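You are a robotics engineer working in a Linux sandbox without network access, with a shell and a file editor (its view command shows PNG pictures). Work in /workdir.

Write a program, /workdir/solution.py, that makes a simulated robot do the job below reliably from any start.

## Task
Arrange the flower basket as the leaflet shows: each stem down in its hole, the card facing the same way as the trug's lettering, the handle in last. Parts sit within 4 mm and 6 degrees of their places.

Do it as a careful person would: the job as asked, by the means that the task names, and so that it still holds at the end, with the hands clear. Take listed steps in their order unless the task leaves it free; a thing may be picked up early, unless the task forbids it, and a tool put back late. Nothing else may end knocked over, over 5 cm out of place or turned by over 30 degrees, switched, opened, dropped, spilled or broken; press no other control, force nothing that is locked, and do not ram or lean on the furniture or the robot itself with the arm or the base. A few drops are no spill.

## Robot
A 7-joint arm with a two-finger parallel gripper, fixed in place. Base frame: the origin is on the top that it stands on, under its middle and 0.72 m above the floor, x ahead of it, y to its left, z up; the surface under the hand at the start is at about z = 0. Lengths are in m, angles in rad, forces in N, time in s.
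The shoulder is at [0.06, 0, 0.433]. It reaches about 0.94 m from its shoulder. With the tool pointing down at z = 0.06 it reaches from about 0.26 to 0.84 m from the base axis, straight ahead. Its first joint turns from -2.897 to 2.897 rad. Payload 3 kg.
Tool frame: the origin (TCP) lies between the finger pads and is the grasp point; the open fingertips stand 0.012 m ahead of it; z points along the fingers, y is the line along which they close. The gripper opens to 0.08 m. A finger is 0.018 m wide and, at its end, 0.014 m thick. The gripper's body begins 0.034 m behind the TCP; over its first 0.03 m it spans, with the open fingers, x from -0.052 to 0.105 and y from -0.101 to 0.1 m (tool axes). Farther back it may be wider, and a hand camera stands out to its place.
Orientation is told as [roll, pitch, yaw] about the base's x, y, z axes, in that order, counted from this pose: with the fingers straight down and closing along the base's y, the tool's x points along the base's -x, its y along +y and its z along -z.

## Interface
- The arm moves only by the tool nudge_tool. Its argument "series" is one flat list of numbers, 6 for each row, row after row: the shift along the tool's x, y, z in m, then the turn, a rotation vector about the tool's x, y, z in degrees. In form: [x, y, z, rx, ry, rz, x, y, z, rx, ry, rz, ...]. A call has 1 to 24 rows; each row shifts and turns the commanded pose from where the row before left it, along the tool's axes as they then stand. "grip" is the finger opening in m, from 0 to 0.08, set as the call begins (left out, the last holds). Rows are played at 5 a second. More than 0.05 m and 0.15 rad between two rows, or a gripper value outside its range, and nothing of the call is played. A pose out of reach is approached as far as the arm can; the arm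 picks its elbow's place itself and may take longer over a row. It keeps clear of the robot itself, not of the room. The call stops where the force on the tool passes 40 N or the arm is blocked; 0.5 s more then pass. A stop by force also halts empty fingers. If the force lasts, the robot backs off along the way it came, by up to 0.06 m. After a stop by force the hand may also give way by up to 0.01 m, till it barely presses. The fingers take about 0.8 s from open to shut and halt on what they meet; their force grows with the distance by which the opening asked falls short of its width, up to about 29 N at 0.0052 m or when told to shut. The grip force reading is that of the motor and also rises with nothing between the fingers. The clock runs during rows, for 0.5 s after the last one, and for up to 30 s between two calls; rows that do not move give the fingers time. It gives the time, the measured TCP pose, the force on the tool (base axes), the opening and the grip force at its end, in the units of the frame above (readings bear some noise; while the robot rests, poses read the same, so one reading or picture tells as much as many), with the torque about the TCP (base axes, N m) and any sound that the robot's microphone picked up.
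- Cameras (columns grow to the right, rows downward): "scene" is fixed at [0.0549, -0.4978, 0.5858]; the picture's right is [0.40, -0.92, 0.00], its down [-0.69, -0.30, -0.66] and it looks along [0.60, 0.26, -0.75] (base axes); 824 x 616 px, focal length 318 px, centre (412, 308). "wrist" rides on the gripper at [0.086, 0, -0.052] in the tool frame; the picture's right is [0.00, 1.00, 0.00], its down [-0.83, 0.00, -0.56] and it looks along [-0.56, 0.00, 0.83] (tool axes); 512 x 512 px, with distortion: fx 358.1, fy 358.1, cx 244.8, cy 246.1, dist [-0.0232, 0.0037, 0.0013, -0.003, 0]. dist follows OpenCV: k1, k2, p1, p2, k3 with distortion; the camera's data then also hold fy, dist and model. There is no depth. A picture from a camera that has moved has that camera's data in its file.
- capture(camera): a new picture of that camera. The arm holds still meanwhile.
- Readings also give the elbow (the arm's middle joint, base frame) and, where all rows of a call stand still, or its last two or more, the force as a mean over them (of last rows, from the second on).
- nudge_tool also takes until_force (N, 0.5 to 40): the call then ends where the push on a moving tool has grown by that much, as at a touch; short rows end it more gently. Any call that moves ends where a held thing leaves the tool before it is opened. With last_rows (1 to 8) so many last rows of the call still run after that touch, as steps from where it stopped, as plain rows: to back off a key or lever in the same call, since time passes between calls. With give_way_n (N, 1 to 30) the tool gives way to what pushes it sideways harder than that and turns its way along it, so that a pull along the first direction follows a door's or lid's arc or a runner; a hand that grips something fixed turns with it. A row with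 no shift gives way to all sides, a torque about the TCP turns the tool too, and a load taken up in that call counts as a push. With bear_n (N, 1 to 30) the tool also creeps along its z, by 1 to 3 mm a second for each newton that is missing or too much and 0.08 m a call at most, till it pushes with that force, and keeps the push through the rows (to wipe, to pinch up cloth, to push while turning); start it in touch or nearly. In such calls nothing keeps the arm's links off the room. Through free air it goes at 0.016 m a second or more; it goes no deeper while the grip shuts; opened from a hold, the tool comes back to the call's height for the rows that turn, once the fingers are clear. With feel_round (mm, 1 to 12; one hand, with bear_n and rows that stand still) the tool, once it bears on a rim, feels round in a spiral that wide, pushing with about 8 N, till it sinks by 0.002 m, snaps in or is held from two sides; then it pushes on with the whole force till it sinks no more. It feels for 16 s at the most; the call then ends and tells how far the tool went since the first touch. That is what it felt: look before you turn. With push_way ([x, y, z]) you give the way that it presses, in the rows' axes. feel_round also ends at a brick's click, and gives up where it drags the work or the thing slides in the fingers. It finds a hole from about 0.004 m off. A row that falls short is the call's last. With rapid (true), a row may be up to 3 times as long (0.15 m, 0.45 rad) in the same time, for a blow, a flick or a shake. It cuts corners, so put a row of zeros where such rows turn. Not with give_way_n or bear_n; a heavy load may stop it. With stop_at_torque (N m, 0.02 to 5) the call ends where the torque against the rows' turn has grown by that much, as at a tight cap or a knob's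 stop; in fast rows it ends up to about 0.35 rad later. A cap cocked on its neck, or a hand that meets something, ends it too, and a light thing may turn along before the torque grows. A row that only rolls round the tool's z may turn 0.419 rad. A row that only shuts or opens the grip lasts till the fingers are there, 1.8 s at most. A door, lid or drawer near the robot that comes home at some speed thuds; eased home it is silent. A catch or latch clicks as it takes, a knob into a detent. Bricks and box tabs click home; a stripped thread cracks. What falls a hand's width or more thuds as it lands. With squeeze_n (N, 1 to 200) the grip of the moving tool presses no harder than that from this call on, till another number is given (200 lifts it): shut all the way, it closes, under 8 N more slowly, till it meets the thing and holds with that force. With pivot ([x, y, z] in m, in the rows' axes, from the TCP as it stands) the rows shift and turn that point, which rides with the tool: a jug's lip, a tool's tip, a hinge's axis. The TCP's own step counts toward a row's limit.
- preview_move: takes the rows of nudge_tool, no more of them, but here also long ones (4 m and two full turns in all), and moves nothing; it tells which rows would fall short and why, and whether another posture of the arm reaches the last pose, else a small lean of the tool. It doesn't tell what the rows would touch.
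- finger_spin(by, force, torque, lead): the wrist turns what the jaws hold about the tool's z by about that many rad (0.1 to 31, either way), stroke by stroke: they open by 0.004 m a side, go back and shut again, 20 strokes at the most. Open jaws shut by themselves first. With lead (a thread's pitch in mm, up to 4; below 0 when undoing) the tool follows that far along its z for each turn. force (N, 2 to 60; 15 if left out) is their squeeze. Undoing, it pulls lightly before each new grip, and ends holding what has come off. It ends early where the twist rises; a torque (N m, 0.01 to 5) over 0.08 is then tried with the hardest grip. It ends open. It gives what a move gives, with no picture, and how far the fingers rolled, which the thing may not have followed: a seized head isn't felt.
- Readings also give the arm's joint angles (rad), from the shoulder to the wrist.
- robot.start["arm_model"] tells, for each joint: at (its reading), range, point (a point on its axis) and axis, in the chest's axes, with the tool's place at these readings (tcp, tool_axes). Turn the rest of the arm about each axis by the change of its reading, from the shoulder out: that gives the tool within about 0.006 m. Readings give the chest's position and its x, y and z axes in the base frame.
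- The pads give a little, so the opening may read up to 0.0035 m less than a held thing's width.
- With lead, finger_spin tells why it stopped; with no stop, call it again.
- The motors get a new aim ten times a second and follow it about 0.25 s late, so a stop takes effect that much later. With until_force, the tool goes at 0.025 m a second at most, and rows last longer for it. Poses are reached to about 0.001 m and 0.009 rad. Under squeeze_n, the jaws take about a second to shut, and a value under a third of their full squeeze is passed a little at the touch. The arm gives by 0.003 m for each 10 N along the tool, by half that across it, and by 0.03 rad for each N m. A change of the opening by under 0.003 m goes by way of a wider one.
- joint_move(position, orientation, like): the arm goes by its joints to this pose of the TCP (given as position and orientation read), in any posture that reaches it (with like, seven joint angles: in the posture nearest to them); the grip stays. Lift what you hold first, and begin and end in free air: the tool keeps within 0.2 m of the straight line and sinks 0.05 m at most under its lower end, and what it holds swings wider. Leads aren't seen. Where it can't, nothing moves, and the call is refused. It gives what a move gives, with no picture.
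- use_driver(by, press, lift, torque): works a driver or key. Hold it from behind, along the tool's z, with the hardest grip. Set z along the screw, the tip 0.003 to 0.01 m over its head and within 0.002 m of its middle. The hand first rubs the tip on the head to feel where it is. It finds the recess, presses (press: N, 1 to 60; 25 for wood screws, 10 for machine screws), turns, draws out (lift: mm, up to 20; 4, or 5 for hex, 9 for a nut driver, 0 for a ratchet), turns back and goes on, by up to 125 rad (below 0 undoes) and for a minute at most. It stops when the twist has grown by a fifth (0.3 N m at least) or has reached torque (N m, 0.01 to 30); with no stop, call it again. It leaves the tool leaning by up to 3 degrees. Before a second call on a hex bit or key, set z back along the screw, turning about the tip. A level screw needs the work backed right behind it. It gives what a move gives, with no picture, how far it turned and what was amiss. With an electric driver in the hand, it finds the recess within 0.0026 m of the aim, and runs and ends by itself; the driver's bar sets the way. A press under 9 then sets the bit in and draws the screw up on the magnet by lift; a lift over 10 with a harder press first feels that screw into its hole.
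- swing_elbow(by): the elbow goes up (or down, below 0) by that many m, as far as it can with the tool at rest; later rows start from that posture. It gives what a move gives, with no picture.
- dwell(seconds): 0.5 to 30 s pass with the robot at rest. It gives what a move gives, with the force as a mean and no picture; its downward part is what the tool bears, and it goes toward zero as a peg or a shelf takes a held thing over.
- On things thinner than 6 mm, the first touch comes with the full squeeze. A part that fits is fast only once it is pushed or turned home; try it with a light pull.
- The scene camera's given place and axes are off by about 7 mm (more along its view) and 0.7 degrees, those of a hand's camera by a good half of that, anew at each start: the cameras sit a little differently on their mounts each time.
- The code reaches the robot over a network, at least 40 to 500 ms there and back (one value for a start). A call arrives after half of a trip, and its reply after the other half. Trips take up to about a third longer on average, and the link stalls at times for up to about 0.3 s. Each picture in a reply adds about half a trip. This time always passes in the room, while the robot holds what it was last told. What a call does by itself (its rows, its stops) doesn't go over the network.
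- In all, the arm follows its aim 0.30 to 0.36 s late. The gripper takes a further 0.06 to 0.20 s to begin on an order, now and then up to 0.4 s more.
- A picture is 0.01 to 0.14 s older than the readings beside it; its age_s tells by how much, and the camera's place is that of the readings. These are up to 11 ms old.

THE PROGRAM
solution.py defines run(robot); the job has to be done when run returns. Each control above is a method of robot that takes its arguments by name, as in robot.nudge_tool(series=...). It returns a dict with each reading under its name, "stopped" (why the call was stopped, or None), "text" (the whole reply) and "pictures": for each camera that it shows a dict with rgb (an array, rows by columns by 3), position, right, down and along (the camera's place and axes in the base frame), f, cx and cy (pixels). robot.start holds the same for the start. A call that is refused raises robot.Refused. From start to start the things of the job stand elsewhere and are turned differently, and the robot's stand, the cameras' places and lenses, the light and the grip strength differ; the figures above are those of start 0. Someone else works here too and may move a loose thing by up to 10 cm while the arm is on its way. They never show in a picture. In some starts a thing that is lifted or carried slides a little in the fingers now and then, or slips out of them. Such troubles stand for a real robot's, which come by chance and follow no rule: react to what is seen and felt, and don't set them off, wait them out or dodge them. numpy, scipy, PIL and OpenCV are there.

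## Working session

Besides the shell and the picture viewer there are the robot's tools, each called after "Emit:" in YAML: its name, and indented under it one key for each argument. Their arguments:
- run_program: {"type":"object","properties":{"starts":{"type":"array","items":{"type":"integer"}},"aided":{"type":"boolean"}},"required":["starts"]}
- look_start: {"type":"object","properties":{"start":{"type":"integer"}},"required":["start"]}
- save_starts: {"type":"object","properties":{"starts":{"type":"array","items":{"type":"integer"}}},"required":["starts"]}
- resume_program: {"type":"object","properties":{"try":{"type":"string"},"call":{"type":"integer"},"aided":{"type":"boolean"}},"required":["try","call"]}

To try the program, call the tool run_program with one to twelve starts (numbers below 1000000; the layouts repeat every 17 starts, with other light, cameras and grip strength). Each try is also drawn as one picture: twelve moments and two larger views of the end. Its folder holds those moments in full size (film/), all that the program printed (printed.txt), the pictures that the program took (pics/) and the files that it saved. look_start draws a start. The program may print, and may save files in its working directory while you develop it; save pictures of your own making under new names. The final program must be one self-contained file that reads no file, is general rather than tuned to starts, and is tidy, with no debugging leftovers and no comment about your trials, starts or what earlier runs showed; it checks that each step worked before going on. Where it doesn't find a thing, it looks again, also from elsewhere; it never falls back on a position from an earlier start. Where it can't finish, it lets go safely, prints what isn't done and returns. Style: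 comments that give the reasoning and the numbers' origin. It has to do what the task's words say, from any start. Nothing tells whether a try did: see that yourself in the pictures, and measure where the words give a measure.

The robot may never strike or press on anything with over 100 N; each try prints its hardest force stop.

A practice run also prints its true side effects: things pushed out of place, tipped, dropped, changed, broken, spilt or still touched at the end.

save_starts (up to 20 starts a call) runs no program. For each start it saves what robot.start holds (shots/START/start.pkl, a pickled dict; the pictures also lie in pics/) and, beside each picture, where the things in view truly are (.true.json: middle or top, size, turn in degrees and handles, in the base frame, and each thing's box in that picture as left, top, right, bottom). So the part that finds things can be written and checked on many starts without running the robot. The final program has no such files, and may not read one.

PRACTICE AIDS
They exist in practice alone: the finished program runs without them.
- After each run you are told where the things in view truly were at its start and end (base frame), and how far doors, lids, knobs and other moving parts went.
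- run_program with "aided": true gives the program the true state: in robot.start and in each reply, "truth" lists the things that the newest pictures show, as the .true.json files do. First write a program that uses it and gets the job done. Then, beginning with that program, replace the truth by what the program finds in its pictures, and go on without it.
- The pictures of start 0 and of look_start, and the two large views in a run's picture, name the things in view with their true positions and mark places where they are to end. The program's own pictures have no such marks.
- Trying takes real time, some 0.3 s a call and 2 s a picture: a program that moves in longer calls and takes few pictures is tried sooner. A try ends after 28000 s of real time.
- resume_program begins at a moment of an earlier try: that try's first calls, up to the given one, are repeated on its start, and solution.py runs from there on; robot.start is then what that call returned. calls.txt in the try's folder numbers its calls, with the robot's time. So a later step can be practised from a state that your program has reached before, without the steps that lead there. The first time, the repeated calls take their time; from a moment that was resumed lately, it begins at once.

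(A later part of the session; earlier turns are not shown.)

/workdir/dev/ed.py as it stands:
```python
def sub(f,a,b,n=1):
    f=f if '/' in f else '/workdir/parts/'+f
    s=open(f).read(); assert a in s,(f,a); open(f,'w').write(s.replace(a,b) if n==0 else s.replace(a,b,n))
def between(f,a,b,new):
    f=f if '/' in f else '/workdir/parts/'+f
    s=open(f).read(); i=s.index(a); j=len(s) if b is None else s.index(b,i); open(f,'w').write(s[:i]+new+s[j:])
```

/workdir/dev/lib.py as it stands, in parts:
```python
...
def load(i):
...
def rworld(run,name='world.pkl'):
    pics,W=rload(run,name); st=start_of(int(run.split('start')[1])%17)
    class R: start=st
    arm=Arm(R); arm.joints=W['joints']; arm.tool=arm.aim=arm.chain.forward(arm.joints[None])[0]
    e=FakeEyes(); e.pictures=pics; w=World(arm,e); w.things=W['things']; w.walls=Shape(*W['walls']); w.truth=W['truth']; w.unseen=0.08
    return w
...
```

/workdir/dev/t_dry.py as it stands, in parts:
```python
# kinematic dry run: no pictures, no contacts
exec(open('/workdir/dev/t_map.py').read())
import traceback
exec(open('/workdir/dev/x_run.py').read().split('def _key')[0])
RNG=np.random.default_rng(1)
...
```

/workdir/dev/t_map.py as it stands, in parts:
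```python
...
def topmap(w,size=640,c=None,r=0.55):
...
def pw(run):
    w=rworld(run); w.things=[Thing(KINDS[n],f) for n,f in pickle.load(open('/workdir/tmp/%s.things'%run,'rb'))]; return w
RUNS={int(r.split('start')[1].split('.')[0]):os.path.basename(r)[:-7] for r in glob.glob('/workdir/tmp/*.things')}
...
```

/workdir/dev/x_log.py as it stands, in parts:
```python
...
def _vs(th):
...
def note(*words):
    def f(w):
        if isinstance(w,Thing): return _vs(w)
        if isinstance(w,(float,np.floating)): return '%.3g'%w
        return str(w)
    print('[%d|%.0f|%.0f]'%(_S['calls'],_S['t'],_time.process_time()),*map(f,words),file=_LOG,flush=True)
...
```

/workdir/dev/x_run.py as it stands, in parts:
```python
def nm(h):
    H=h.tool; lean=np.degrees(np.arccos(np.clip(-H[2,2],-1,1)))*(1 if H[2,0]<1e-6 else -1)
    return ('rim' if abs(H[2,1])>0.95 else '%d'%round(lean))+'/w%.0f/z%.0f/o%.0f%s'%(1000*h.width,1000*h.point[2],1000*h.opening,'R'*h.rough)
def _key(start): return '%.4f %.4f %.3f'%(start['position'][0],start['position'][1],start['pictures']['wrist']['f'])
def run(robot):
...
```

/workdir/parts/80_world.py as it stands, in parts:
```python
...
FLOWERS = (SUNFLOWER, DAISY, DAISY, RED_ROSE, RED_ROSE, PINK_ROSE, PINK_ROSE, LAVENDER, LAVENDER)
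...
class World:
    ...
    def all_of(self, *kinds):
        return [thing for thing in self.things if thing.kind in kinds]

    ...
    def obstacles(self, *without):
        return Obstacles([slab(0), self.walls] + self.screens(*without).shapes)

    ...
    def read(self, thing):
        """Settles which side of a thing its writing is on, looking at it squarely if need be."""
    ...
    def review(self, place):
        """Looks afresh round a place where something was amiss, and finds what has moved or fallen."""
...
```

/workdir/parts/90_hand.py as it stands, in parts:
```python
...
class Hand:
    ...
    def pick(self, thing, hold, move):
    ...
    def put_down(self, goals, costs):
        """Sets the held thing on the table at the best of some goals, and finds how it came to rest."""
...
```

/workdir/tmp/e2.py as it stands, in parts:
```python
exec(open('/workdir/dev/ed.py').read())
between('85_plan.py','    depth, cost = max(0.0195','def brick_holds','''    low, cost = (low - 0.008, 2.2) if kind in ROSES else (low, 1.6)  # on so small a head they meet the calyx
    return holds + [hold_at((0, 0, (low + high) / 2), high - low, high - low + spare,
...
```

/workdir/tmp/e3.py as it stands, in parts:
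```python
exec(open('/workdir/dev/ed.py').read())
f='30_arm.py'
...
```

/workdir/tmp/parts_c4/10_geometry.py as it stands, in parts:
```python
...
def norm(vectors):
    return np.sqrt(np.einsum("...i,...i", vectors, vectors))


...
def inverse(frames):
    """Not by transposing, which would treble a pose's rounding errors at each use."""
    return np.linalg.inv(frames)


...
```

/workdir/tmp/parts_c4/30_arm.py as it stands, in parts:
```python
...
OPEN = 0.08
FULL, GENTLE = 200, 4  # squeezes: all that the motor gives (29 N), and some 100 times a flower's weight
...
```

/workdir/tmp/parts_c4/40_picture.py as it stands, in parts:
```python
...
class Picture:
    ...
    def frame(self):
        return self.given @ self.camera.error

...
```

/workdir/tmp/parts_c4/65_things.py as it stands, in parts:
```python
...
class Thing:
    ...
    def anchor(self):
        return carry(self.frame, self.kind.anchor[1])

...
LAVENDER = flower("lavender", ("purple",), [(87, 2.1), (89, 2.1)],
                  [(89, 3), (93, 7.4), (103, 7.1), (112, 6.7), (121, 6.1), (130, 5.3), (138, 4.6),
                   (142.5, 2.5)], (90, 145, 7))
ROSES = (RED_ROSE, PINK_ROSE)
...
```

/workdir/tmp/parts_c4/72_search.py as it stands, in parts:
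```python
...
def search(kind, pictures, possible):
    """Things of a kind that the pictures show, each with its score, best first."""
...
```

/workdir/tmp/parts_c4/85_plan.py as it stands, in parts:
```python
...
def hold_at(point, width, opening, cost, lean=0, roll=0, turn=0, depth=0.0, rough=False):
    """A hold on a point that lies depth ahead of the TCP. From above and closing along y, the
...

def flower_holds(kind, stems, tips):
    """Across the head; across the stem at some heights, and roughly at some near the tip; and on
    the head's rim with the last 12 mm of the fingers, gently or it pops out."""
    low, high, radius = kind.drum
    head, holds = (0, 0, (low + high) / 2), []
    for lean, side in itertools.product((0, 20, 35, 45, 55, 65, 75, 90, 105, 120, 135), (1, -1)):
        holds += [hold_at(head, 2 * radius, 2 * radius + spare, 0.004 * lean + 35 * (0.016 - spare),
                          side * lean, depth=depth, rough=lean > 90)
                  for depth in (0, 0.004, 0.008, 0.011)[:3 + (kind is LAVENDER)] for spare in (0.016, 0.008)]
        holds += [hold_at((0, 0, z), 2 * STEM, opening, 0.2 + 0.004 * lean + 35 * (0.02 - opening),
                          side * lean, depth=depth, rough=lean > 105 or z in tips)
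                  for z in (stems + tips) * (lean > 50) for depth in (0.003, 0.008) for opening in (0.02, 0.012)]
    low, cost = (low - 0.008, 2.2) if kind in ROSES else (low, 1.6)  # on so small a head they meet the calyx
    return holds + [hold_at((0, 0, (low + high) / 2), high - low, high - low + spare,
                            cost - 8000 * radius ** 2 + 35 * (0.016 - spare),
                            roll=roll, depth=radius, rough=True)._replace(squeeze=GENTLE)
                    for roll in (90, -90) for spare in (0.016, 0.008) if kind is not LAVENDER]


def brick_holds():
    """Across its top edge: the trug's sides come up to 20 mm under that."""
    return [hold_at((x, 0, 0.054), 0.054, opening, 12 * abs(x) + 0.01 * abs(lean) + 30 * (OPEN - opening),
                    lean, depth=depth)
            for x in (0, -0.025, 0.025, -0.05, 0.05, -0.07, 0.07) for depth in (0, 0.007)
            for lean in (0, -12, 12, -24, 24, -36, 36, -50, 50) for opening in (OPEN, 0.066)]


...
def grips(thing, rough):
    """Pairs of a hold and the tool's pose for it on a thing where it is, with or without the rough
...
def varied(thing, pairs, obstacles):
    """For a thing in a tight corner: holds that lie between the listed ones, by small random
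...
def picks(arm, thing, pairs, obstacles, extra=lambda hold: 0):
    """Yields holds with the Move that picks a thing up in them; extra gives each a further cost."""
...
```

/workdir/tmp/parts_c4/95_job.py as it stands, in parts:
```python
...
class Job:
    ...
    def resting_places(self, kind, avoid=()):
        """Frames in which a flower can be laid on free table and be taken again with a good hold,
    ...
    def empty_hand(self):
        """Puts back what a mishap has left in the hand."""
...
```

```bash
cd /workdir; export OMP_NUM_THREADS=1; cat dev/t_map.py | head -30; cat > tmp/r1.py <<'E'
exec(open('/workdir/dev/t_map.py').read())
exec(open('/workdir/dev/x_run.py').read().split('def _key')[0])
R=dict(RUNS); R[15]='017_start49'; R[14]='017_start48'
ims=[]
for k in map(int,sys.argv[2:]):
    w=pw(R[k]) if k in RUNS else rworld(R[k]); arm=w.arm
    for th in w.all_of(*FLOWERS):
        ob=w.obstacles(th); pairs=[(h,t) for h,t in grips(th,True) if h.squeeze==FULL]
        f=next(picks(arm,th,pairs,ob),None)
        if f and f[1].cost<2.0: continue
        g=next(picks(arm,th,varied(th,pairs,ob),ob),None)
        r=next(picks(arm,th,[(h,t) for h,t in grips(th,True) if h.squeeze!=FULL],ob),None) if th.kind is not LAVENDER else None
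        S=lambda x:x and '%s %.2f'%(nm(x[0]),x[1].cost)
        print(k,th.kind.name,th.anchor.round(3),'| listed',S(f),'| varied',S(g),'| rim',S(r),flush=True)
        im=topmap(w.things,th.middle,0.2,260,w.walls); cv2.putText(im,'%d %s'%(k,th.kind.name),(3,14),0,0.5,(0,255,255)); cv2.circle(im,(130,130),4,(0,255,0),1)
        cv2.imwrite('tmp/hem_%02d_%s_%d.png'%(k,th.kind.name[:3],1000*abs(th.anchor[0])),im)
E
rm -f tmp/hem_*; (python3 -W ignore tmp/r1.py x 0 1 2 3 4 5 6 7 > tmp/dA.txt 2>&1 &); timeout 550 python3 -W ignore tmp/r1.py x 8 9 10 11 12 13 14 15 16; sleep 20; cat tmp/dA.txt
```

```text
exec(open('/workdir/dev/lib.py').read())
def topmap(w,size=640,c=None,r=0.55):
    im=np.full((size,size,3),40,np.uint8)
    pts=np.concatenate([t.points for t in w.things]+[np.zeros((1,3))]); c=(pts.min(0)+pts.max(0))/2 if c is None else c
    px=lambda P:np.round(np.stack([size/2-(P[...,1]-c[1])*size/2/r,size/2-(P[...,0]-c[0])*size/2/r],-1)).astype(np.int32)
    def bx(f,h,col,fill=False):
        P=cv2.convexHull(px(carry(f,corners(-h,h))))
        cv2.fillConvexPoly(im,P,col) if fill else cv2.polylines(im,[P],True,col,1)
    for f,h in w.walls.boxes: bx(f,h,(70,70,70) if h[2]>0.6 else (50,60,80),True)
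    for f,h in STAND.boxes: bx(f,h,(200,200,200))
    for t in w.things:
        col=PAL.get(t.kind.marks[0][0],(255,255,255)); s=t.shape()
        for f,h in s.boxes: bx(f,h,col)
        for b in s.balls: cv2.circle(im,tuple(map(int,px(b[:3]))),max(1,int(b[3]*size/2/r)),col,-1)
    T=w.one(TRUG).frame; cv2.line(im,*[tuple(map(int,p)) for p in px(carry(T,[(-0.05,-0.04,0),(0.05,-0.04,0)]))],(0,255,255),2)
    return im
def pw(run):
    w=rworld(run); w.things=[Thing(KINDS[n],f) for n,f in pickle.load(open('/workdir/tmp/%s.things'%run,'rb'))]; return w
RUNS={int(r.split('start')[1].split('.')[0]):os.path.basename(r)[:-7] for r in glob.glob('/workdir/tmp/*.things')}
if __name__=='__main__' and 'map' in sys.argv[0]:
    ims=[]
    for k in sys.argv[1:]:
        im=topmap(pw(RUNS[int(k)]),600); cv2.putText(im,k,(5,20),0,0.7,(255,255,255)); ims.append(im)
    cv2.imwrite('/workdir/tmp/a.png',np.vstack([np.hstack(ims[i:i+3]) for i in range(0,len(ims),3)]))
8 red rose [0.382 0.742 0.015] | listed 105/w4/z34/o21 2.32 | varied -119/w4/z14/o20R 1.80 | rim None
0 daisy [ 0.214 -0.165  0.028] | listed None | varied None | rim rim/w13/z102/o29R 2.15
Traceback (most recent call last):
  File "/workdir/tmp/r1.py", line 15, in <module>
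    im=topmap(w.things,th.middle,0.2,260,w.walls); cv2.putText(im,'%d %s'%(k,th.kind.name),(3,14),0,0.5,(0,255,255)); cv2.circle(im,(130,130),4,(0,255,0),1)
TypeError: topmap() takes from 1 to 4 positional arguments but 5 were givenTraceback (most recent call last):
  File "/workdir/tmp/r1.py", line 15, in <module>
    im=topmap(w.things,th.middle,0.2,260,w.walls); cv2.putText(im,'%d %s'%(k,th.kind.name),(3,14),0,0.5,(0,255,255)); cv2.circle(im,(130,130),4,(0,255,0),1)
TypeError: topmap() takes from 1 to 4 positional arguments but 5 were given
```

```bash
cd /workdir; export OMP_NUM_THREADS=1; sed -i 's/^def topmap(w,/tmap=topmap\ndef topmap(w,/' dev/t_map.py; sed -i 's/im=topmap(w.things/im=tmap(w.things/' tmp/r1.py; (python3 -W ignore tmp/r1.py x 0 1 2 3 4 5 6 7 > tmp/dA.txt 2>&1 &); timeout 550 python3 -W ignore tmp/r1.py x 8 9 10 11 12 13 14 15 16; sleep 30; cat tmp/dA.txt; ls tmp/hem_* | wc -l
```

```text
8 red rose [0.382 0.742 0.015] | listed 105/w4/z34/o21 2.32 | varied -119/w4/z14/o20R 1.80 | rim None
10 daisy [-0.02   0.267  0.021] | listed None | varied None | rim rim/w13/z102/o29R 2.08
10 red rose [0.276 0.348 0.023] | listed -71/w30/z63/o41R 2.40 | varied 74/w4/z34/o20 1.39 | rim rim/w26/z59/o42R 2.37
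11 red rose [0.755 0.243 0.023] | listed 72/w30/z63/o46R 2.12 | varied 76/w30/z63/o46R 2.21 | rim 70/w26/z59/o42R 3.84
12 daisy [0.165 0.188 0.02 ] | listed -110/w40/z102/o56R 2.88 | varied -126/w4/z72/o12R 1.89 | rim rim/w13/z102/o30R 2.83
12 red rose [0.44  0.226 0.015] | listed 101/w30/z63/o46R 2.70 | varied 98/w30/z63/o46R 2.72 | rim None
13 red rose [0.447 0.433 0.015] | listed None | varied None | rim None
13 pink rose [0.449 0.328 0.015] | listed None | varied 96/w30/z63/o46R 2.59 | rim None
14 red rose [0.568 0.052 0.023] | listed -105/w4/z14/o33R 2.65 | varied -70/w30/z63/o46 1.38 | rim rim/w26/z59/o34R 2.74
15 sunflower [0.26  0.811 0.027] | listed -105/w54/z136/o70R 3.52 | varied -106/w54/z136/o70R 3.07 | rim None
15 pink rose [0.48  0.726 0.016] | listed None | varied None | rim None
15 pink rose [0.372 0.401 0.015] | listed None | varied -95/w30/z63/o46R 2.50 | rim rim/w26/z59/o42R 2.23
16 daisy [0.418 0.41  0.021] | listed None | varied None | rim rim/w13/z102/o29R 1.91
16 red rose [0.453 0.722 0.015] | listed None | varied None | rim None
0 daisy [ 0.214 -0.165  0.028] | listed None | varied None | rim rim/w13/z102/o29R 2.15
1 daisy [0.168 0.085 0.02 ] | listed None | varied -109/w40/z102/o56R 3.10 | rim None
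1 daisy [0.382 0.25  0.021] | listed -120/w4/z72/o21R 2.21 | varied 107/w4/z72/o20 1.94 | rim rim/w13/z102/o29R 2.38
1 red rose [ 0.181 -0.001  0.015] | listed None | varied 95/w4/z14/o33R 3.29 | rim None
1 red rose [0.306 0.339 0.015] | listed None | varied None | rim None
2 pink rose [0.434 0.408 0.015] | listed None | varied None | rim None
3 daisy [0.136 0.506 0.02 ] | listed -76/w40/z102/o56R 2.08 | varied 74/w40/z102/o51R 1.54 | rim rim/w13/z102/o29R 2.04
4 daisy [0.291 0.112 0.029] | listed None | varied None | rim rim/w13/z102/o29R 2.06
4 red rose [0.481 0.148 0.015] | listed 75/w4/z34/o21 2.02 | varied 72/w4/z34/o21 2.07 | rim None
4 pink rose [0.201 0.011 0.016] | listed 89/w30/z63/o41R 2.53 | varied -120/w30/z63/o46R 1.59 | rim 96/w26/z59/o42R 4.58
4 pink rose [0.523 0.102 0.015] | listed None | varied None | rim rim/w26/z59/o42R 2.26
5 red rose [0.258 0.571 0.023] | listed None | varied None | rim rim/w26/z59/o42R 2.51
7 red rose [0.246 0.51  0.023] | listed None | varied None | rim rim/w26/z59/o42R 2.28
7 pink rose [0.164 0.114 0.011] | listed None | varied 109/w4/z14/o21R 2.71 | rim None
28
```

```bash
cd /workdir; python3 - <<'E'
import cv2,glob,numpy as np
keep=['00_dai','01_red_3','02_pin','04_dai','04_pin_5','05_red','07_red','10_dai','13_red','15_pin_4','15_pin_3','16_dai','16_red','01_dai_1','13_pin']
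F=[glob.glob('tmp/hem_%s*'%k)[0] for k in keep]
I=[cv2.resize(cv2.imread(f),(300,300),interpolation=cv2.INTER_AREA) for f in F]
for i in I: i[0]=255; i[:,0]=255
cv2.imwrite('tmp/v1.png',np.vstack([np.hstack(I[i:i+5]) for i in range(0,15,5)]))
E
```

```text
(no output)
```

View /workdir/tmp/v1.png

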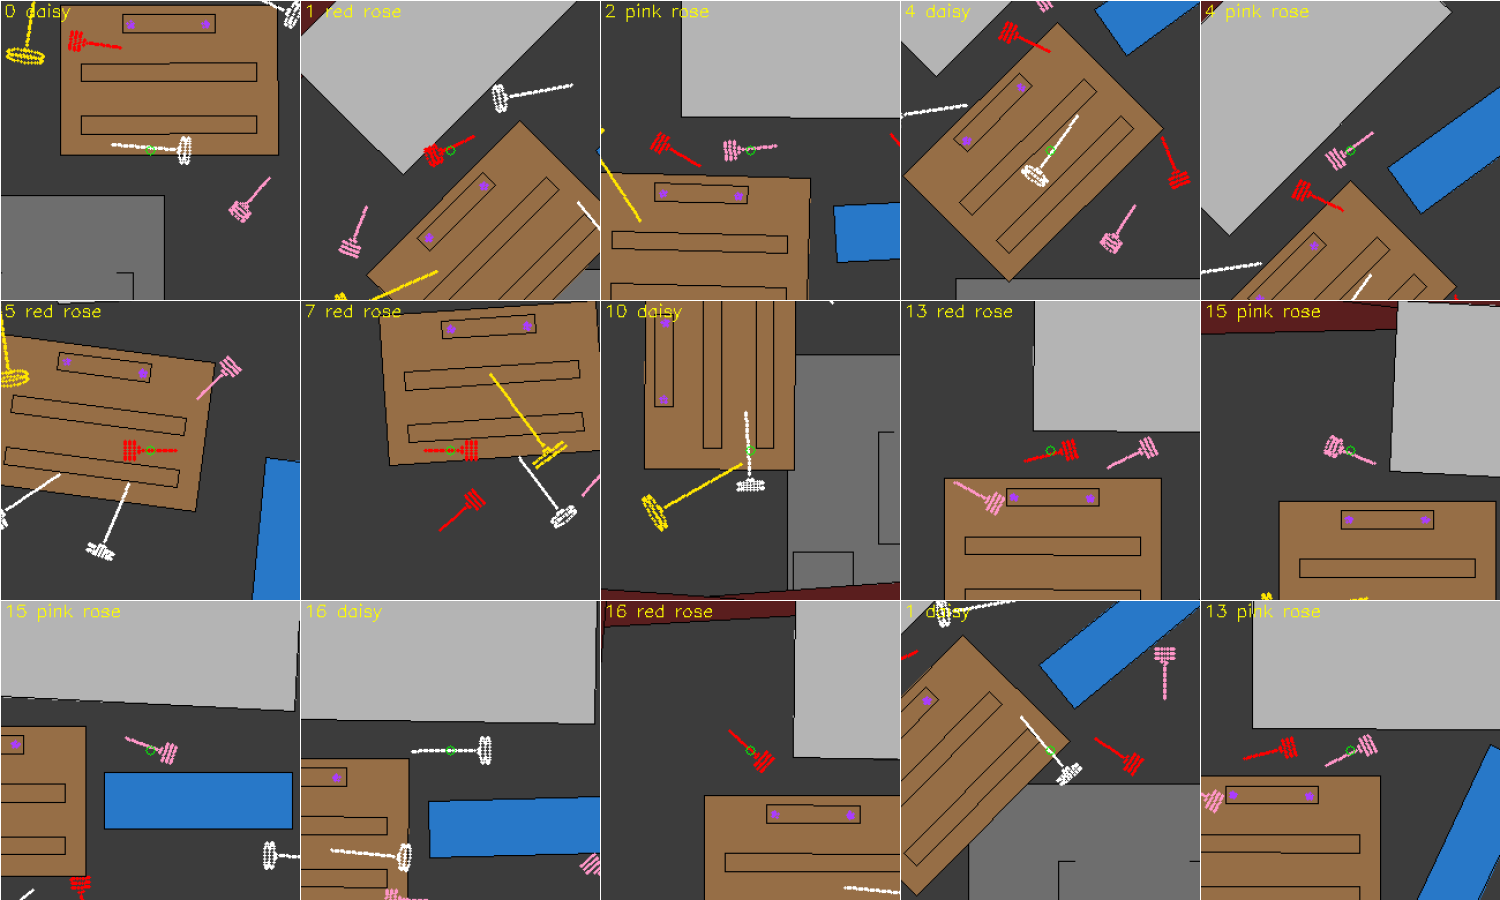

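```bash
cd /workdir; python3 - <<'E'
import re,glob
for f in sorted(glob.glob('runs/01[2-7]*/log.txt')):
    L=open(f).read().split('\n')
    for i,l in enumerate(L):
        if 'LAY ANEW' in l and ' rim/' in l or ' TRY ' in l:
            res='?';g=''
            for m in L[i+1:i+40]:
                if 'gripped' in m: g=m.split('gripped')[1]
                if 'left the tool' in m: g+=' LEFT@'+m.split(']')[0][1:].split('|')[0]+' '+re.search(r'row \d+',m)[0]
                if 'MISHAP' in m: res=m.split('MISHAP')[1]; break
                if 'settle' in m or ' OK ' in m: res='ok'; break
            print(f.split('/')[1],l.split(']')[0][1:].split('|')[0],re.search(r'<([a-z ]+) \[',l)[1],(re.search(r'rim/\S+',l) or re.search(r'TRY \S+ \S+',l))[0],g,res)
E
```

```text
013_start0 60 daisy rim/w13/z102/o29R  0.0115 0.013 ok
013_start10 175 daisy rim/w13/z102/o29R  0.0115 0.013 ok
013_start11 110 sunflower rim/w13/z136/o29R  0.0106 0.013 ok
013_start2 66 daisy rim/w13/z102/o29R  0.0104 0.013 ok
013_start7 59 pink rose rim/w18/z63/o47R  0.014 0.018 ok
013_start7 84 pink rose rim/w18/z63/o34R   the pink rose is no longer where it was
013_start7 94 pink rose rim/w18/z63/o34R  0.0117 0.018  the pink rose slipped out
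013_start7 110 pink rose rim/w18/z63/o34R  0.0105 0.018  the pink rose slipped out
013_start7 129 pink rose rim/w18/z63/o34R   the fingers did not get the pink rose
013_start7 142 pink rose rim/w18/z63/o34R   the pink rose is no longer where it was
013_start7 150 pink rose rim/w18/z63/o34R   the pink rose is no longer where it was
014_start17 340 daisy rim/w13/z102/o29R  0.0102 0.013 ok
014_start21 174 pink rose rim/w18/z63/o34R   the fingers did not get the pink rose
014_start21 261 pink rose rim/w18/z63/o34R   the fingers did not get the pink rose
014_start21 278 pink rose rim/w18/z63/o34R  LEFT@286 row 1  the fingers did not get the pink rose
014_start21 300 pink rose rim/w18/z63/o34R  LEFT@307 row 1  the fingers did not get the pink rose
014_start21 317 pink rose rim/w18/z63/o34R   the fingers did not get the pink rose
014_start21 335 pink rose rim/w18/z63/o34R  LEFT@343 row 1  the fingers did not get the pink rose
014_start21 402 pink rose rim/w18/z63/o34R  LEFT@410 row 1  the fingers did not get the pink rose
014_start21 421 pink rose rim/w18/z63/o34R  0.0113 0.018 ok
014_start21 593 daisy rim/w13/z102/o29R  0.0109 0.013 ok
014_start24 311 red rose rim/w18/z63/o34R   the fingers did not get the red rose
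014_start24 331 red rose rim/w18/z63/o34R   the fingers did not get the red rose
014_start24 348 red rose rim/w18/z63/o34R  LEFT@355 row 1  the fingers did not get the red rose
014_start24 364 red rose rim/w18/z63/o34R   the fingers did not get the red rose
014_start24 379 red rose rim/w18/z63/o34R  LEFT@385 row 1  the fingers did not get the red rose
014_start24 397 red rose rim/w18/z63/o34R   the fingers did not get the red rose
014_start24 412 red rose rim/w18/z63/o34R   the fingers did not get the red rose
014_start24 427 red rose rim/w18/z63/o34R   the fingers did not get the red rose
014_start24 442 red rose rim/w18/z63/o34R   the fingers did not get the red rose
014_start24 457 red rose rim/w18/z63/o34R   the fingers did not get the red rose
014_start28 1029 sunflower rim/w13/z136/o30R  0.0103 0.013 ok
014_start28 1558 sunflower rim/w13/z136/o30R  0.0094 0.013 ok
015_start4 0 pink rose rim/w18/z63/o34R  0.0162 0.018 ok
015_start7 0 red rose rim/w18/z63/o34R  0.0201 0.018 LEFT@8 row 3  the red rose did not come free
015_start7 16 red rose rim/w18/z63/o34R   the fingers did not get the red rose
015_start7 33 red rose rim/w18/z63/o34R  0.0185 0.018 LEFT@41 row 4  the red rose did not come free
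016_start0 0 red rose TRY 0.0195 4  0.0186 0.018 LEFT@9 row 3 LEFT@10 row 1  the red rose slipped out 0.0195 4
016_start0 23 red rose TRY 0.015 4   the fingers did not get the red rose 0.015 4
016_start0 46 pink rose TRY 0.0195 8  0.0146 0.018 ok
016_start0 71 pink rose TRY 0.015 8  0.0178 0.018 ok
016_start0 91 red rose TRY 0.017 6  0.0165 0.018 LEFT@103 row 3  the red rose slipped out 0.017 6
016_start0 112 red rose TRY 0.015 14  0.0148 0.018 ok
016_start0 141 pink rose TRY 0.0195 4  0.0171 0.018 LEFT@149 row 5  the pink rose slipped out 0.0195 4
016_start0 159 pink rose TRY 0.015 4  ?
016_start1 0 pink rose TRY 0.015 4   the fingers did not get the pink rose 0.015 4
016_start1 21 pink rose TRY 0.0195 8  0.0123 0.018 LEFT@31 row 4  the pink rose slipped out 0.0195 8
016_start1 39 pink rose TRY 0.015 8  0.0171 0.018 ok
016_start1 62 pink rose TRY 0.017 6  0.0165 0.018 ok
016_start1 82 pink rose TRY 0.015 14   the fingers did not get the pink rose 0.015 14
016_start1 105 pink rose TRY 0.0195 4   the fingers did not get the pink rose 0.0195 4
016_start1 123 pink rose TRY 0.015 4  0.0207 0.018 ok
016_start1 143 pink rose TRY 0.0195 8  ?
016_start11 0 red rose TRY 0.015 14  0.0123 0.018 ok
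016_start11 22 pink rose TRY 0.0195 4  0.0162 0.018 LEFT@31 row 4  the pink rose slipped out 0.0195 4
016_start11 43 pink rose TRY 0.015 4   the fingers did not get the pink rose 0.015 4
016_start11 59 pink rose TRY 0.0195 8  0.0132 0.018 ok
016_start11 79 red rose TRY 0.015 8  0.0169 0.018 ok
016_start11 99 pink rose TRY 0.017 6  0.0164 0.018 LEFT@110 row 4  the pink rose slipped out 0.017 6
016_start11 120 pink rose TRY 0.015 14  0.0139 0.018 ok
016_start11 139 pink rose TRY 0.0195 4  ?
016_start3 0 red rose TRY 0.015 8  0.0174 0.018 ok
016_start3 23 red rose TRY 0.017 6  0.0188 0.018 ok
016_start3 42 red rose TRY 0.015 14  0.0127 0.018 ok
016_start3 61 red rose TRY 0.0195 4  0.0161 0.018 LEFT@70 row 3  the red rose slipped out 0.0195 4
016_start3 82 red rose TRY 0.015 4  0.0209 0.018 ok
016_start3 102 red rose TRY 0.0195 8  0.0144 0.018 LEFT@111 row 5  the red rose slipped out 0.0195 8
016_start3 119 red rose TRY 0.015 8  0.0159 0.018 ok
016_start3 139 red rose TRY 0.017 6  LEFT@148 row 3 ?
016_start4 0 pink rose TRY 0.017 6  0.0193 0.018 ok
016_start4 21 red rose TRY 0.015 14  0.0152 0.018 ok
016_start4 41 red rose TRY 0.0195 4   the fingers did not get the red rose 0.0195 4
016_start4 58 pink rose TRY 0.015 4  0.0159 0.018 ok
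016_start4 77 pink rose TRY 0.0195 8  0.0138 0.018 ok
016_start4 97 pink rose TRY 0.015 8  0.0178 0.018 ok
016_start4 117 pink rose TRY 0.017 6  0.0161 0.018 ok
016_start4 137 pink rose TRY 0.015 14  0.0131 0.018 LEFT@147 row 6  the pink rose slipped out 0.015 14
016_start5 0 red rose TRY 0.015 14  0.0144 0.018 okTraceback (most recent call last):
  File "<stdin>", line 9, in <module>
TypeError: 'NoneType' object is not subscriptable
```

```bash
cd /workdir; python3 - <<'E'
import re,glob,collections
C=collections.defaultdict(list)
for f in sorted(glob.glob('runs/016*/log.txt')):
    L=open(f).read().split('\n')
    for i,l in enumerate(L):
        if ' TRY ' in l:
            res='?'
            for m in L[i+1:i+40]:
                if 'MISHAP' in m: res='slip' if 'slipped' in m else 'noget' if 'did not get' in m else 'other'; break
                if ' OK ' in m: res='ok'; break
                if 'no grip' in m: res=m.split('no grip')[1]; break
            C[re.search(r'TRY \S+ \S+',l)[0]].append(res)
for k,v in C.items(): print(k,v)
E
python3 - <<'E'
import json,glob
d=json.load(open(glob.glob('/workdir/shots/4/pics/*scene.true.json')[0])); d=d if isinstance(d,list) else d.get('things',d)
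for t in d:
    if 'rose' in t['name'] or 'ch' in t['name']: print(t)
E
```

```text
TRY 0.0195 4 ['slip', 'slip', ' 0', 'slip', '?', 'slip', ' 0.0001', 'slip', '?', 'ok', 'ok', 'slip']
TRY 0.015 4 [' 0.0224', '?', ' 0.0212', 'ok', ' 0.0213', 'ok', 'ok', 'ok', 'ok', ' 0.0222', 'ok', ' 0.0213']
TRY 0.0195 8 ['ok', 'slip', '?', 'ok', 'slip', 'ok', 'ok', 'ok', 'slip', 'slip']
TRY 0.015 8 ['ok', 'ok', 'ok', 'ok', 'ok', 'ok', 'other', 'ok', 'slip']
TRY 0.017 6 ['slip', 'ok', 'slip', 'ok', '?', 'ok', 'ok', 'ok', ' 0', 'slip']
TRY 0.015 14 ['ok', ' 0', 'ok', 'ok', 'ok', 'ok', 'slip', 'ok', 'ok', 'ok', 'ok']
{'name': 'red chenille rose', 'centre': [0.308, -0.069, 0.015], 'size': [0.03, 0.03, 0.072], 'yaw': -68.0, 'tilt': 90, 'foot_top_z': [0.0, 0.03], 'box': [276, 416, 306, 441]}
{'name': 'red chenille rose', 'centre': [0.47, 0.124, 0.015], 'size': [0.03, 0.03, 0.072], 'yaw': 155.0, 'tilt': 90, 'foot_top_z': [0.0, 0.03], 'box': [323, 348, 333, 366]}
{'name': 'pink chenille rose', 'centre': [0.222, -0.002, 0.01], 'size': [0.03, 0.03, 0.072], 'yaw': 55.0, 'tilt': 77, 'foot_top_z': [-0.016, 0.035], 'box': [226, 417, 261, 431]}
{'name': 'pink chenille rose', 'centre': [0.538, 0.081, 0.015], 'size': [0.03, 0.03, 0.072], 'yaw': -144.0, 'tilt': 90, 'foot_top_z': [0.0, 0.03], 'box': [344, 350, 367, 360]}
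{'name': 'white chenille daisy', 'centre': [0.327, 0.086, 0.02], 'size': [0.041, 0.041, 0.108], 'yaw': -125.0, 'tilt': 79, 'foot_top_z': [-0.011, 0.05], 'box': [257, 372, 302, 386]}
{'name': 'white chenille daisy', 'centre': [0.376, 0.254, 0.012], 'size': [0.041, 0.041, 0.108], 'yaw': -172.0, 'tilt': 79, 'foot_top_z': [-0.019, 0.042], 'box': [269, 333, 286, 353]}
{'name': 'chenille lavender sprig', 'centre': [0.337, 0.204, 0.081], 'size': [0.018, 0.018, 0.145], 'yaw': -45.0, 'tilt': 1, 'foot_top_z': [0.008, 0.153], 'box': [260, 317, 272, 355]}
{'name': 'chenille lavender sprig', 'centre': [0.408, 0.132, 0.081], 'size': [0.018, 0.018, 0.145], 'yaw': -45.0, 'tilt': 1, 'foot_top_z': [0.008, 0.153], 'box': [296, 322, 305, 359]}
{'name': 'chenille sunflower', 'centre': [0.372, -0.167, 0.015], 'size': [0.055, 0.055, 0.142], 'yaw': 102.0, 'tilt': 79, 'foot_top_z': [-0.025, 0.056], 'box': [309, 411, 370, 470]}
```

```bash
cd /workdir; export OMP_NUM_THREADS=1; python3 - <<'E'
exec(open('/workdir/dev/ed.py').read())
between('85_plan.py','def flower_holds(','    low, high, radius = kind.drum','''def flower_holds(kind, stems, tips):
    """Across the head; across the stem at some heights, and roughly at some near the tip. Where
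    the hand only fits along the stem: on the head's rim with the last 12 mm of the fingers, or,
    for a rose, from end to end."""
''')
between('85_plan.py','    low, cost = (low - 0.008, 2.2)','def brick_holds','''    for roll, spare in itertools.product((90, -90), (0.016, 0.008)):
        cost = 35 * (0.016 - spare) - 8000 * radius ** 2
        if kind in ROSES:  # on so small a rim they meet the calyx, and a hard squeeze pops it out
            holds += [hold_at((0, 0, 0.059), 0.026, 0.026 + spare, cost + 2.6, roll=roll, depth=radius,
                              rough=True)._replace(squeeze=2 * GENTLE),
                      hold_at((0, 0, high / 2), high, OPEN, 1, roll=roll, depth=0.014 - 0.75 * spare, rough=True)]
        elif kind is not LAVENDER:
            holds += [hold_at(head, high - low, high - low + spare, cost + 1.6, roll=roll, depth=radius, rough=True)]
    return holds


''')
sub('85_plan.py',"askew = rough and not thing.upright and hold.opening - hold.width < 0.01 if is_flower \\","askew = rough and not thing.upright and hold.opening < min(hold.width + 0.01, OPEN) if is_flower \\")
E
cat > dev/x_exp.py <<'E'

# experiment: end to end holds
_run0=run
def run(robot):
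    C=_pickle.loads(_CACHE).get(_key(robot.start)); k=C['k'] if C else -1; _S['cap']=300
    def b(job):
        for n in range(8):
            sq=(FULL,10)[(n+k)%2]
            roses=[t for t in job.world.all_of(*ROSES) if abs(t.frame[2,2])<0.3]
            c={4:(0.538,0.081),7:(0.247,0.537),5:(0.258,0.571)}.get(k)
            roses.sort(key=(lambda t:norm(t.anchor[:2]-c)) if c and not n else job.laid.__getitem__)
            try:
                for th in roses:
                    pairs=[(h._replace(squeeze=sq),t) for h,t in grips(th,True) if h.width>0.07]
                    found=pairs and next(picks(job.arm,th,pairs,job.world.obstacles(th)),None)
                    if not found: continue
                    note('TRY',sq,nm(found[0]),found[1].cost,th,'tool z',found[1].stops[1][:3,2].round(2))
                    job.laid[th]+=1
                    job.hand.pick(th,*found); note('LIFTED',job.arm.width,_vs(Thing(th.kind,job.arm.tool@inverse(job.hand.grasp))))
                    job.hand.put_down(*job.resting_places(th.kind)); note('OK',sq)
                    break
            except Mishap as m:
                note('MISHAP',m,sq)
                for p in m.places: job.world.review(p)
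                job.empty_hand()
    Job.build=b
    _run0(robot)
E
dev/mk.sh dev/x_log.py dev/x_cache.py dev/x_run.py dev/x_exp.py
```

```text
2876 solution.py
```

Emit:
run_program:
  starts: [4,5,7,0,3,11]
  aided: true

```text
start 4: the program ran to its end; ended at 109 s after 39 calls; force stops 0; side effects: none; picture: runs/018_start4/film.png
truly, at the start (base frame, m): blue wooden trug middle [0.554, -0.09, 0.025], turned -54.0 degrees; green foam brick middle [0.703, -0.426, 0.037], turned -29.0 degrees; red chenille rose middle [0.308, -0.069, 0.015], turned -68.0 degrees; red chenille rose middle [0.47, 0.124, 0.015], turned 155.0 degrees; pink chenille rose middle [0.222, -0.002, 0.01], turned 55.0 degrees; pink chenille rose middle [0.538, 0.081, 0.015], turned -144.0 degrees; white chenille daisy middle [0.327, 0.086, 0.02], turned -125.0 degrees; white chenille daisy middle [0.376, 0.254, 0.012], turned -172.0 degrees; chenille lavender sprig middle [0.337, 0.204, 0.081], turned -45.0 degrees; chenille lavender sprig middle [0.408, 0.132, 0.081], turned -45.0 degrees; chenille sunflower middle [0.372, -0.167, 0.015], turned 102.0 degrees; greeting card pick middle [0.74, -0.357, 0.045], turned -29.0 degrees; cane handle middle [0.763, -0.316, 0.109], turned -29.0 degrees; basket leaflet middle [0.642, 0.161, 0.133], turned -45.0 degrees; flower board middle [0.32, 0.115, 0.017], turned -45.0 degrees
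truly, at the end (base frame, m): blue wooden trug middle [0.554, -0.09, 0.025], turned -54.0 degrees; green foam brick middle [0.703, -0.426, 0.037], turned -29.0 degrees; red chenille rose middle [0.574, -0.51, 0.01], turned -87.0 degrees; red chenille rose middle [0.47, 0.124, 0.015], turned 155.0 degrees; pink chenille rose middle [0.222, -0.002, 0.01], turned 55.0 degrees; pink chenille rose middle [0.388, -0.342, 0.01], turned 70.0 degrees; white chenille daisy middle [0.327, 0.086, 0.02], turned -125.0 degrees; white chenille daisy middle [0.376, 0.254, 0.012], turned -172.0 degrees; chenille lavender sprig middle [0.337, 0.204, 0.081], turned -45.0 degrees; chenille lavender sprig middle [0.408, 0.132, 0.081], turned -45.0 degrees; chenille sunflower middle [0.372, -0.167, 0.015], turned 102.0 degrees; greeting card pick middle [0.74, -0.357, 0.045], turned -29.0 degrees; cane handle middle [0.763, -0.316, 0.109], turned -29.0 degrees; handle board middle [0.729, -0.377, 0.018], turned -29.0 degrees
undone 12 cpu 29 calls 39

start 5: the program ran to its end; ended at 168 s after 71 calls; force stops 0; side effects: none; picture: runs/018_start5/film.png
truly, at the start (base frame, m): blue wooden trug middle [0.12, 0.366, 0.025], turned 175.0 degrees; green foam brick middle [0.279, 0.043, 0.037], turned -71.0 degrees; red chenille rose middle [0.259, 0.546, 0.023], turned -180.0 degrees; red chenille rose middle [0.195, 0.286, 0.015], turned 40.0 degrees; pink chenille rose middle [0.352, 0.458, 0.015], turned 44.0 degrees; pink chenille rose middle [0.322, 0.282, 0.015], turned -68.0 degrees; white chenille daisy middle [0.198, 0.711, 0.015], turned -148.0 degrees; white chenille daisy middle [0.167, 0.594, 0.016], turned -113.0 degrees; chenille lavender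 sprig middle [0.377, 0.657, 0.081], turned -98.0 degrees; chenille lavender sprig middle [0.362, 0.557, 0.081], turned -98.0 degrees; chenille sunflower middle [0.416, 0.743, 0.019], turned -82.0 degrees; greeting card pick middle [0.353, 0.068, 0.045], turned -71.0 degrees; cane handle middle [0.397, 0.084, 0.109], turned -71.0 degrees; handle board middle [0.331, 0.061, 0.018], turned -71.0 degrees; basket leaflet middle [0.565, 0.473, 0.133], turned -87.0 degrees
truly, at the end (base frame, m): blue wooden trug middle [0.12, 0.366, 0.025], turned 175.0 degrees; green foam brick middle [0.279, 0.043, 0.037], turned -71.0 degrees; red chenille rose middle [0.022, 0.553, 0.01], turned -133.0 degrees; red chenille rose middle [0.195, 0.286, 0.015], turned 40.0 degrees; pink chenille rose middle [0.03, 0.718, 0.036], turned -74.0 degrees; pink chenille rose middle [0.318, 0.327, 0.01], turned 160.0 degrees; white chenille daisy middle [0.198, 0.711, 0.015], turned -148.0 degrees; white chenille daisy middle [0.167, 0.594, 0.016], turned -113.0 degrees; chenille lavender sprig middle [0.377, 0.657, 0.081], turned -98.0 degrees; chenille lavender sprig middle [0.362, 0.557, 0.081], turned -98.0 degrees; chenille sunflower middle [0.416, 0.743, 0.019], turned -82.0 degrees; greeting card pick middle [0.353, 0.068, 0.045], turned -71.0 degrees; cane handle middle [0.397, 0.084, 0.109], turned -71.0 degrees; basket leaflet middle [0.565, 0.473, 0.133], turned -87.0 degrees; flower board middle [0.296, 0.616, 0.017], turned -98.0 degrees
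undone 12 cpu 31 calls 71

start 7: the program ran to its end; ended at 59 s after 22 calls; force stops 0; side effects: none; picture: runs/018_start7/film.png
truly, at the start (base frame, m): blue wooden trug middle [0.392, 0.15, 0.025], turned 78.0 degrees; green foam brick middle [0.271, -0.216, 0.037], turned 65.0 degrees; red chenille rose middle [0.248, 0.536, 0.023], turned -1.0 degrees; red chenille rose middle [0.163, 0.524, 0.015], turned 40.0 degrees; pink chenille rose middle [0.212, 0.339, 0.015], turned 49.0 degrees; pink chenille rose middle [0.183, 0.134, 0.015], turned -42.0 degrees; white chenille daisy middle [0.195, 0.414, 0.011], turned -51.0 degrees; white chenille daisy middle [0.264, 0.193, 0.012], turned -30.0 degrees; chenille lavender sprig middle [0.408, 0.535, 0.081], turned -86.0 degrees; chenille lavender sprig middle [0.413, 0.434, 0.081], turned -86.0 degrees; chenille sunflower middle [0.293, 0.442, 0.036], turned -54.0 degrees; greeting card pick middle [0.352, -0.18, 0.045], turned -104.0 degrees; cane handle middle [0.398, -0.191, 0.109], turned -104.0 degrees; basket leaflet middle [0.568, 0.26, 0.133], turned -90.0 degrees
truly, at the end (base frame, m): blue wooden trug middle [0.392, 0.15, 0.025], turned 78.0 degrees; green foam brick middle [0.271, -0.216, 0.037], turned 65.0 degrees; red chenille rose middle [0.248, 0.536, 0.023], turned -1.0 degrees; red chenille rose middle [0.055, 0.503, 0.01], turned 157.0 degrees; pink chenille rose middle [0.212, 0.339, 0.015], turned 49.0 degrees; pink chenille rose middle [0.183, 0.134, 0.015], turned -42.0 degrees; white chenille daisy middle [0.195, 0.414, 0.011], turned -51.0 degrees; white chenille daisy middle [0.264, 0.193, 0.012], turned -30.0 degrees; chenille lavender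 sprig middle [0.408, 0.535, 0.081], turned -86.0 degrees; chenille lavender sprig middle [0.413, 0.434, 0.081], turned -86.0 degrees; chenille sunflower middle [0.293, 0.442, 0.036], turned -54.0 degrees; greeting card pick middle [0.352, -0.18, 0.045], turned -104.0 degrees; cane handle middle [0.398, -0.191, 0.109], turned -104.0 degrees; folded lilac baby t-shirt middle [0.117, 0.859, 0.03], turned -89.0 degrees; folded lilac baby t-shirt middle [0.121, 0.863, 0.01], turned -91.0 degrees
undone 12 cpu 23 calls 22

start 0: the program ran to its end; ended at 0 s after 0 calls; force stops 0; side effects: none; picture: runs/018_start0/film.png
truly, at the start (base frame, m): blue wooden trug middle [0.238, -0.425, 0.025], turned 6.0 degrees; green foam brick middle [0.205, -0.728, 0.037], turned -72.0 degrees; red chenille rose middle [0.465, -0.087, 0.01], turned -11.0 degrees; red chenille rose middle [0.356, -0.046, 0.023], turned 171.0 degrees; pink chenille rose middle [0.152, -0.256, 0.009], turned -171.0 degrees; pink chenille rose middle [0.431, -0.47, 0.015], turned -39.0 degrees; white chenille daisy middle [0.218, -0.119, 0.02], turned -5.0 degrees; white chenille daisy middle [0.415, -0.268, 0.012], turned -25.0 degrees; chenille lavender sprig middle [0.383, -0.094, 0.081], turned -90.0 degrees; chenille lavender sprig middle [0.382, -0.195, 0.081], turned -90.0 degrees; chenille sunflower middle [0.401, 0.038, 0.015], turned -99.0 degrees; greeting card pick middle [0.279, -0.703, 0.045], turned -72.0 degrees; cane handle middle [0.324, -0.688, 0.109], turned -72.0 degrees; basket leaflet middle [0.568, -0.34, 0.133], turned -90.0 degrees
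truly, at the end (base frame, m): blue wooden trug middle [0.238, -0.425, 0.025], turned 6.0 degrees; green foam brick middle [0.205, -0.728, 0.037], turned -72.0 degrees; red chenille rose middle [0.465, -0.087, 0.01], turned -11.0 degrees; red chenille rose middle [0.356, -0.046, 0.023], turned 171.0 degrees; pink chenille rose middle [0.152, -0.256, 0.009], turned -171.0 degrees; pink chenille rose middle [0.431, -0.47, 0.015], turned -39.0 degrees; white chenille daisy middle [0.218, -0.119, 0.02], turned -5.0 degrees; white chenille daisy middle [0.415, -0.268, 0.012], turned -25.0 degrees; chenille lavender sprig middle [0.383, -0.094, 0.081], turned -90.0 degrees; chenille lavender sprig middle [0.382, -0.195, 0.081], turned -90.0 degrees; chenille sunflower middle [0.401, 0.038, 0.015], turned -99.0 degrees; greeting card pick middle [0.279, -0.703, 0.045], turned -72.0 degrees; cane handle middle [0.324, -0.688, 0.109], turned -72.0 degrees; basket leaflet middle [0.568, -0.34, 0.133], turned -90.0 degrees
undone 12 cpu 16 calls 0

start 3: the program ran to its end; ended at 14 s after 1 calls; force stops 0; side effects: none; picture: runs/018_start3/film.png
truly, at the start (base frame, m): blue wooden trug middle [0.225, 0.383, 0.025], turned 1.0 degrees; green foam brick middle [0.281, -0.063, 0.037], turned 115.0 degrees; red chenille rose middle [0.254, 0.49, 0.015], turned 53.0 degrees; red chenille rose middle [0.141, 0.818, 0.015], turned 175.0 degrees; pink chenille rose middle [0.394, 0.478, 0.015], turned 128.0 degrees; pink chenille rose middle [0.194, 0.711, 0.023], turned 66.0 degrees; white chenille daisy middle [0.168, 0.474, 0.012], turned -136.0 degrees; white chenille daisy middle [0.175, 0.292, 0.017], turned 15.0 degrees; chenille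 lavender sprig middle [0.388, 0.707, 0.081], turned -91.0 degrees; chenille lavender sprig middle [0.384, 0.606, 0.081], turned -91.0 degrees; chenille sunflower middle [0.205, 0.573, 0.019], turned -25.0 degrees; greeting card pick middle [0.329, 0.019, 0.045], turned -71.0 degrees; cane handle middle [0.373, 0.034, 0.109], turned -71.0 degrees
truly, at the end (base frame, m): blue wooden trug middle [0.225, 0.383, 0.025], turned 1.0 degrees; green foam brick middle [0.281, -0.063, 0.037], turned 115.0 degrees; red chenille rose middle [0.254, 0.49, 0.015], turned 53.0 degrees; red chenille rose middle [0.141, 0.818, 0.015], turned 175.0 degrees; pink chenille rose middle [0.394, 0.478, 0.015], turned 128.0 degrees; pink chenille rose middle [0.194, 0.711, 0.023], turned 66.0 degrees; white chenille daisy middle [0.168, 0.474, 0.012], turned -136.0 degrees; white chenille daisy middle [0.175, 0.292, 0.017], turned 15.0 degrees; chenille lavender sprig middle [0.388, 0.707, 0.081], turned -91.0 degrees; chenille lavender sprig middle [0.384, 0.606, 0.081], turned -91.0 degrees; chenille sunflower middle [0.205, 0.573, 0.019], turned -25.0 degrees; greeting card pick middle [0.329, 0.019, 0.045], turned -71.0 degrees; cane handle middle [0.373, 0.034, 0.109], turned -71.0 degrees
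undone 12 cpu 15 calls 1

start 11: the program ran to its end; ended at 0 s after 0 calls; force stops 0; side effects: none; picture: runs/018_start11/film.png
truly, at the start (base frame, m): blue wooden trug middle [0.433, -0.015, 0.025], turned -133.0 degrees; green foam brick middle [0.211, -0.317, 0.037], turned -144.0 degrees; red chenille rose middle [0.779, 0.233, 0.023], turned -112.0 degrees; red chenille rose middle [0.333, 0.081, 0.015], turned -59.0 degrees; pink chenille rose middle [0.783, 0.361, 0.015], turned 134.0 degrees; pink chenille rose middle [0.403, 0.103, 0.015], turned -121.0 degrees; white chenille daisy middle [0.461, 0.16, 0.016], turned 75.0 degrees; white chenille daisy middle [0.593, 0.081, 0.016], turned 144.0 degrees; chenille lavender sprig middle [0.736, 0.199, 0.081], turned -134.0 degrees; chenille lavender sprig middle [0.665, 0.127, 0.081], turned -134.0 degrees; chenille sunflower middle [0.531, -0.062, 0.015], turned 145.0 degrees; greeting card pick middle [0.308, -0.322, 0.045], turned -117.0 degrees; cane handle middle [0.35, -0.344, 0.109], turned -117.0 degrees; flower board middle [0.646, 0.214, 0.017], turned -134.0 degrees
truly, at the end (base frame, m): blue wooden trug middle [0.433, -0.015, 0.025], turned -133.0 degrees; green foam brick middle [0.211, -0.317, 0.037], turned -144.0 degrees; red chenille rose middle [0.779, 0.233, 0.023], turned -112.0 degrees; red chenille rose middle [0.333, 0.081, 0.015], turned -59.0 degrees; pink chenille rose middle [0.783, 0.361, 0.015], turned 134.0 degrees; pink chenille rose middle [0.403, 0.103, 0.015], turned -121.0 degrees; white chenille daisy middle [0.461, 0.16, 0.016], turned 75.0 degrees; white chenille daisy middle [0.593, 0.081, 0.016], turned 144.0 degrees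; chenille lavender sprig middle [0.736, 0.199, 0.081], turned -134.0 degrees; chenille lavender sprig middle [0.665, 0.127, 0.081], turned -134.0 degrees; chenille sunflower middle [0.531, -0.062, 0.015], turned 145.0 degrees; greeting card pick middle [0.308, -0.322, 0.045], turned -117.0 degrees; cane handle middle [0.35, -0.344, 0.109], turned -117.0 degrees; flower board middle [0.646, 0.214, 0.017], turned -134.0 degrees
undone 12 cpu 15 calls 0
```

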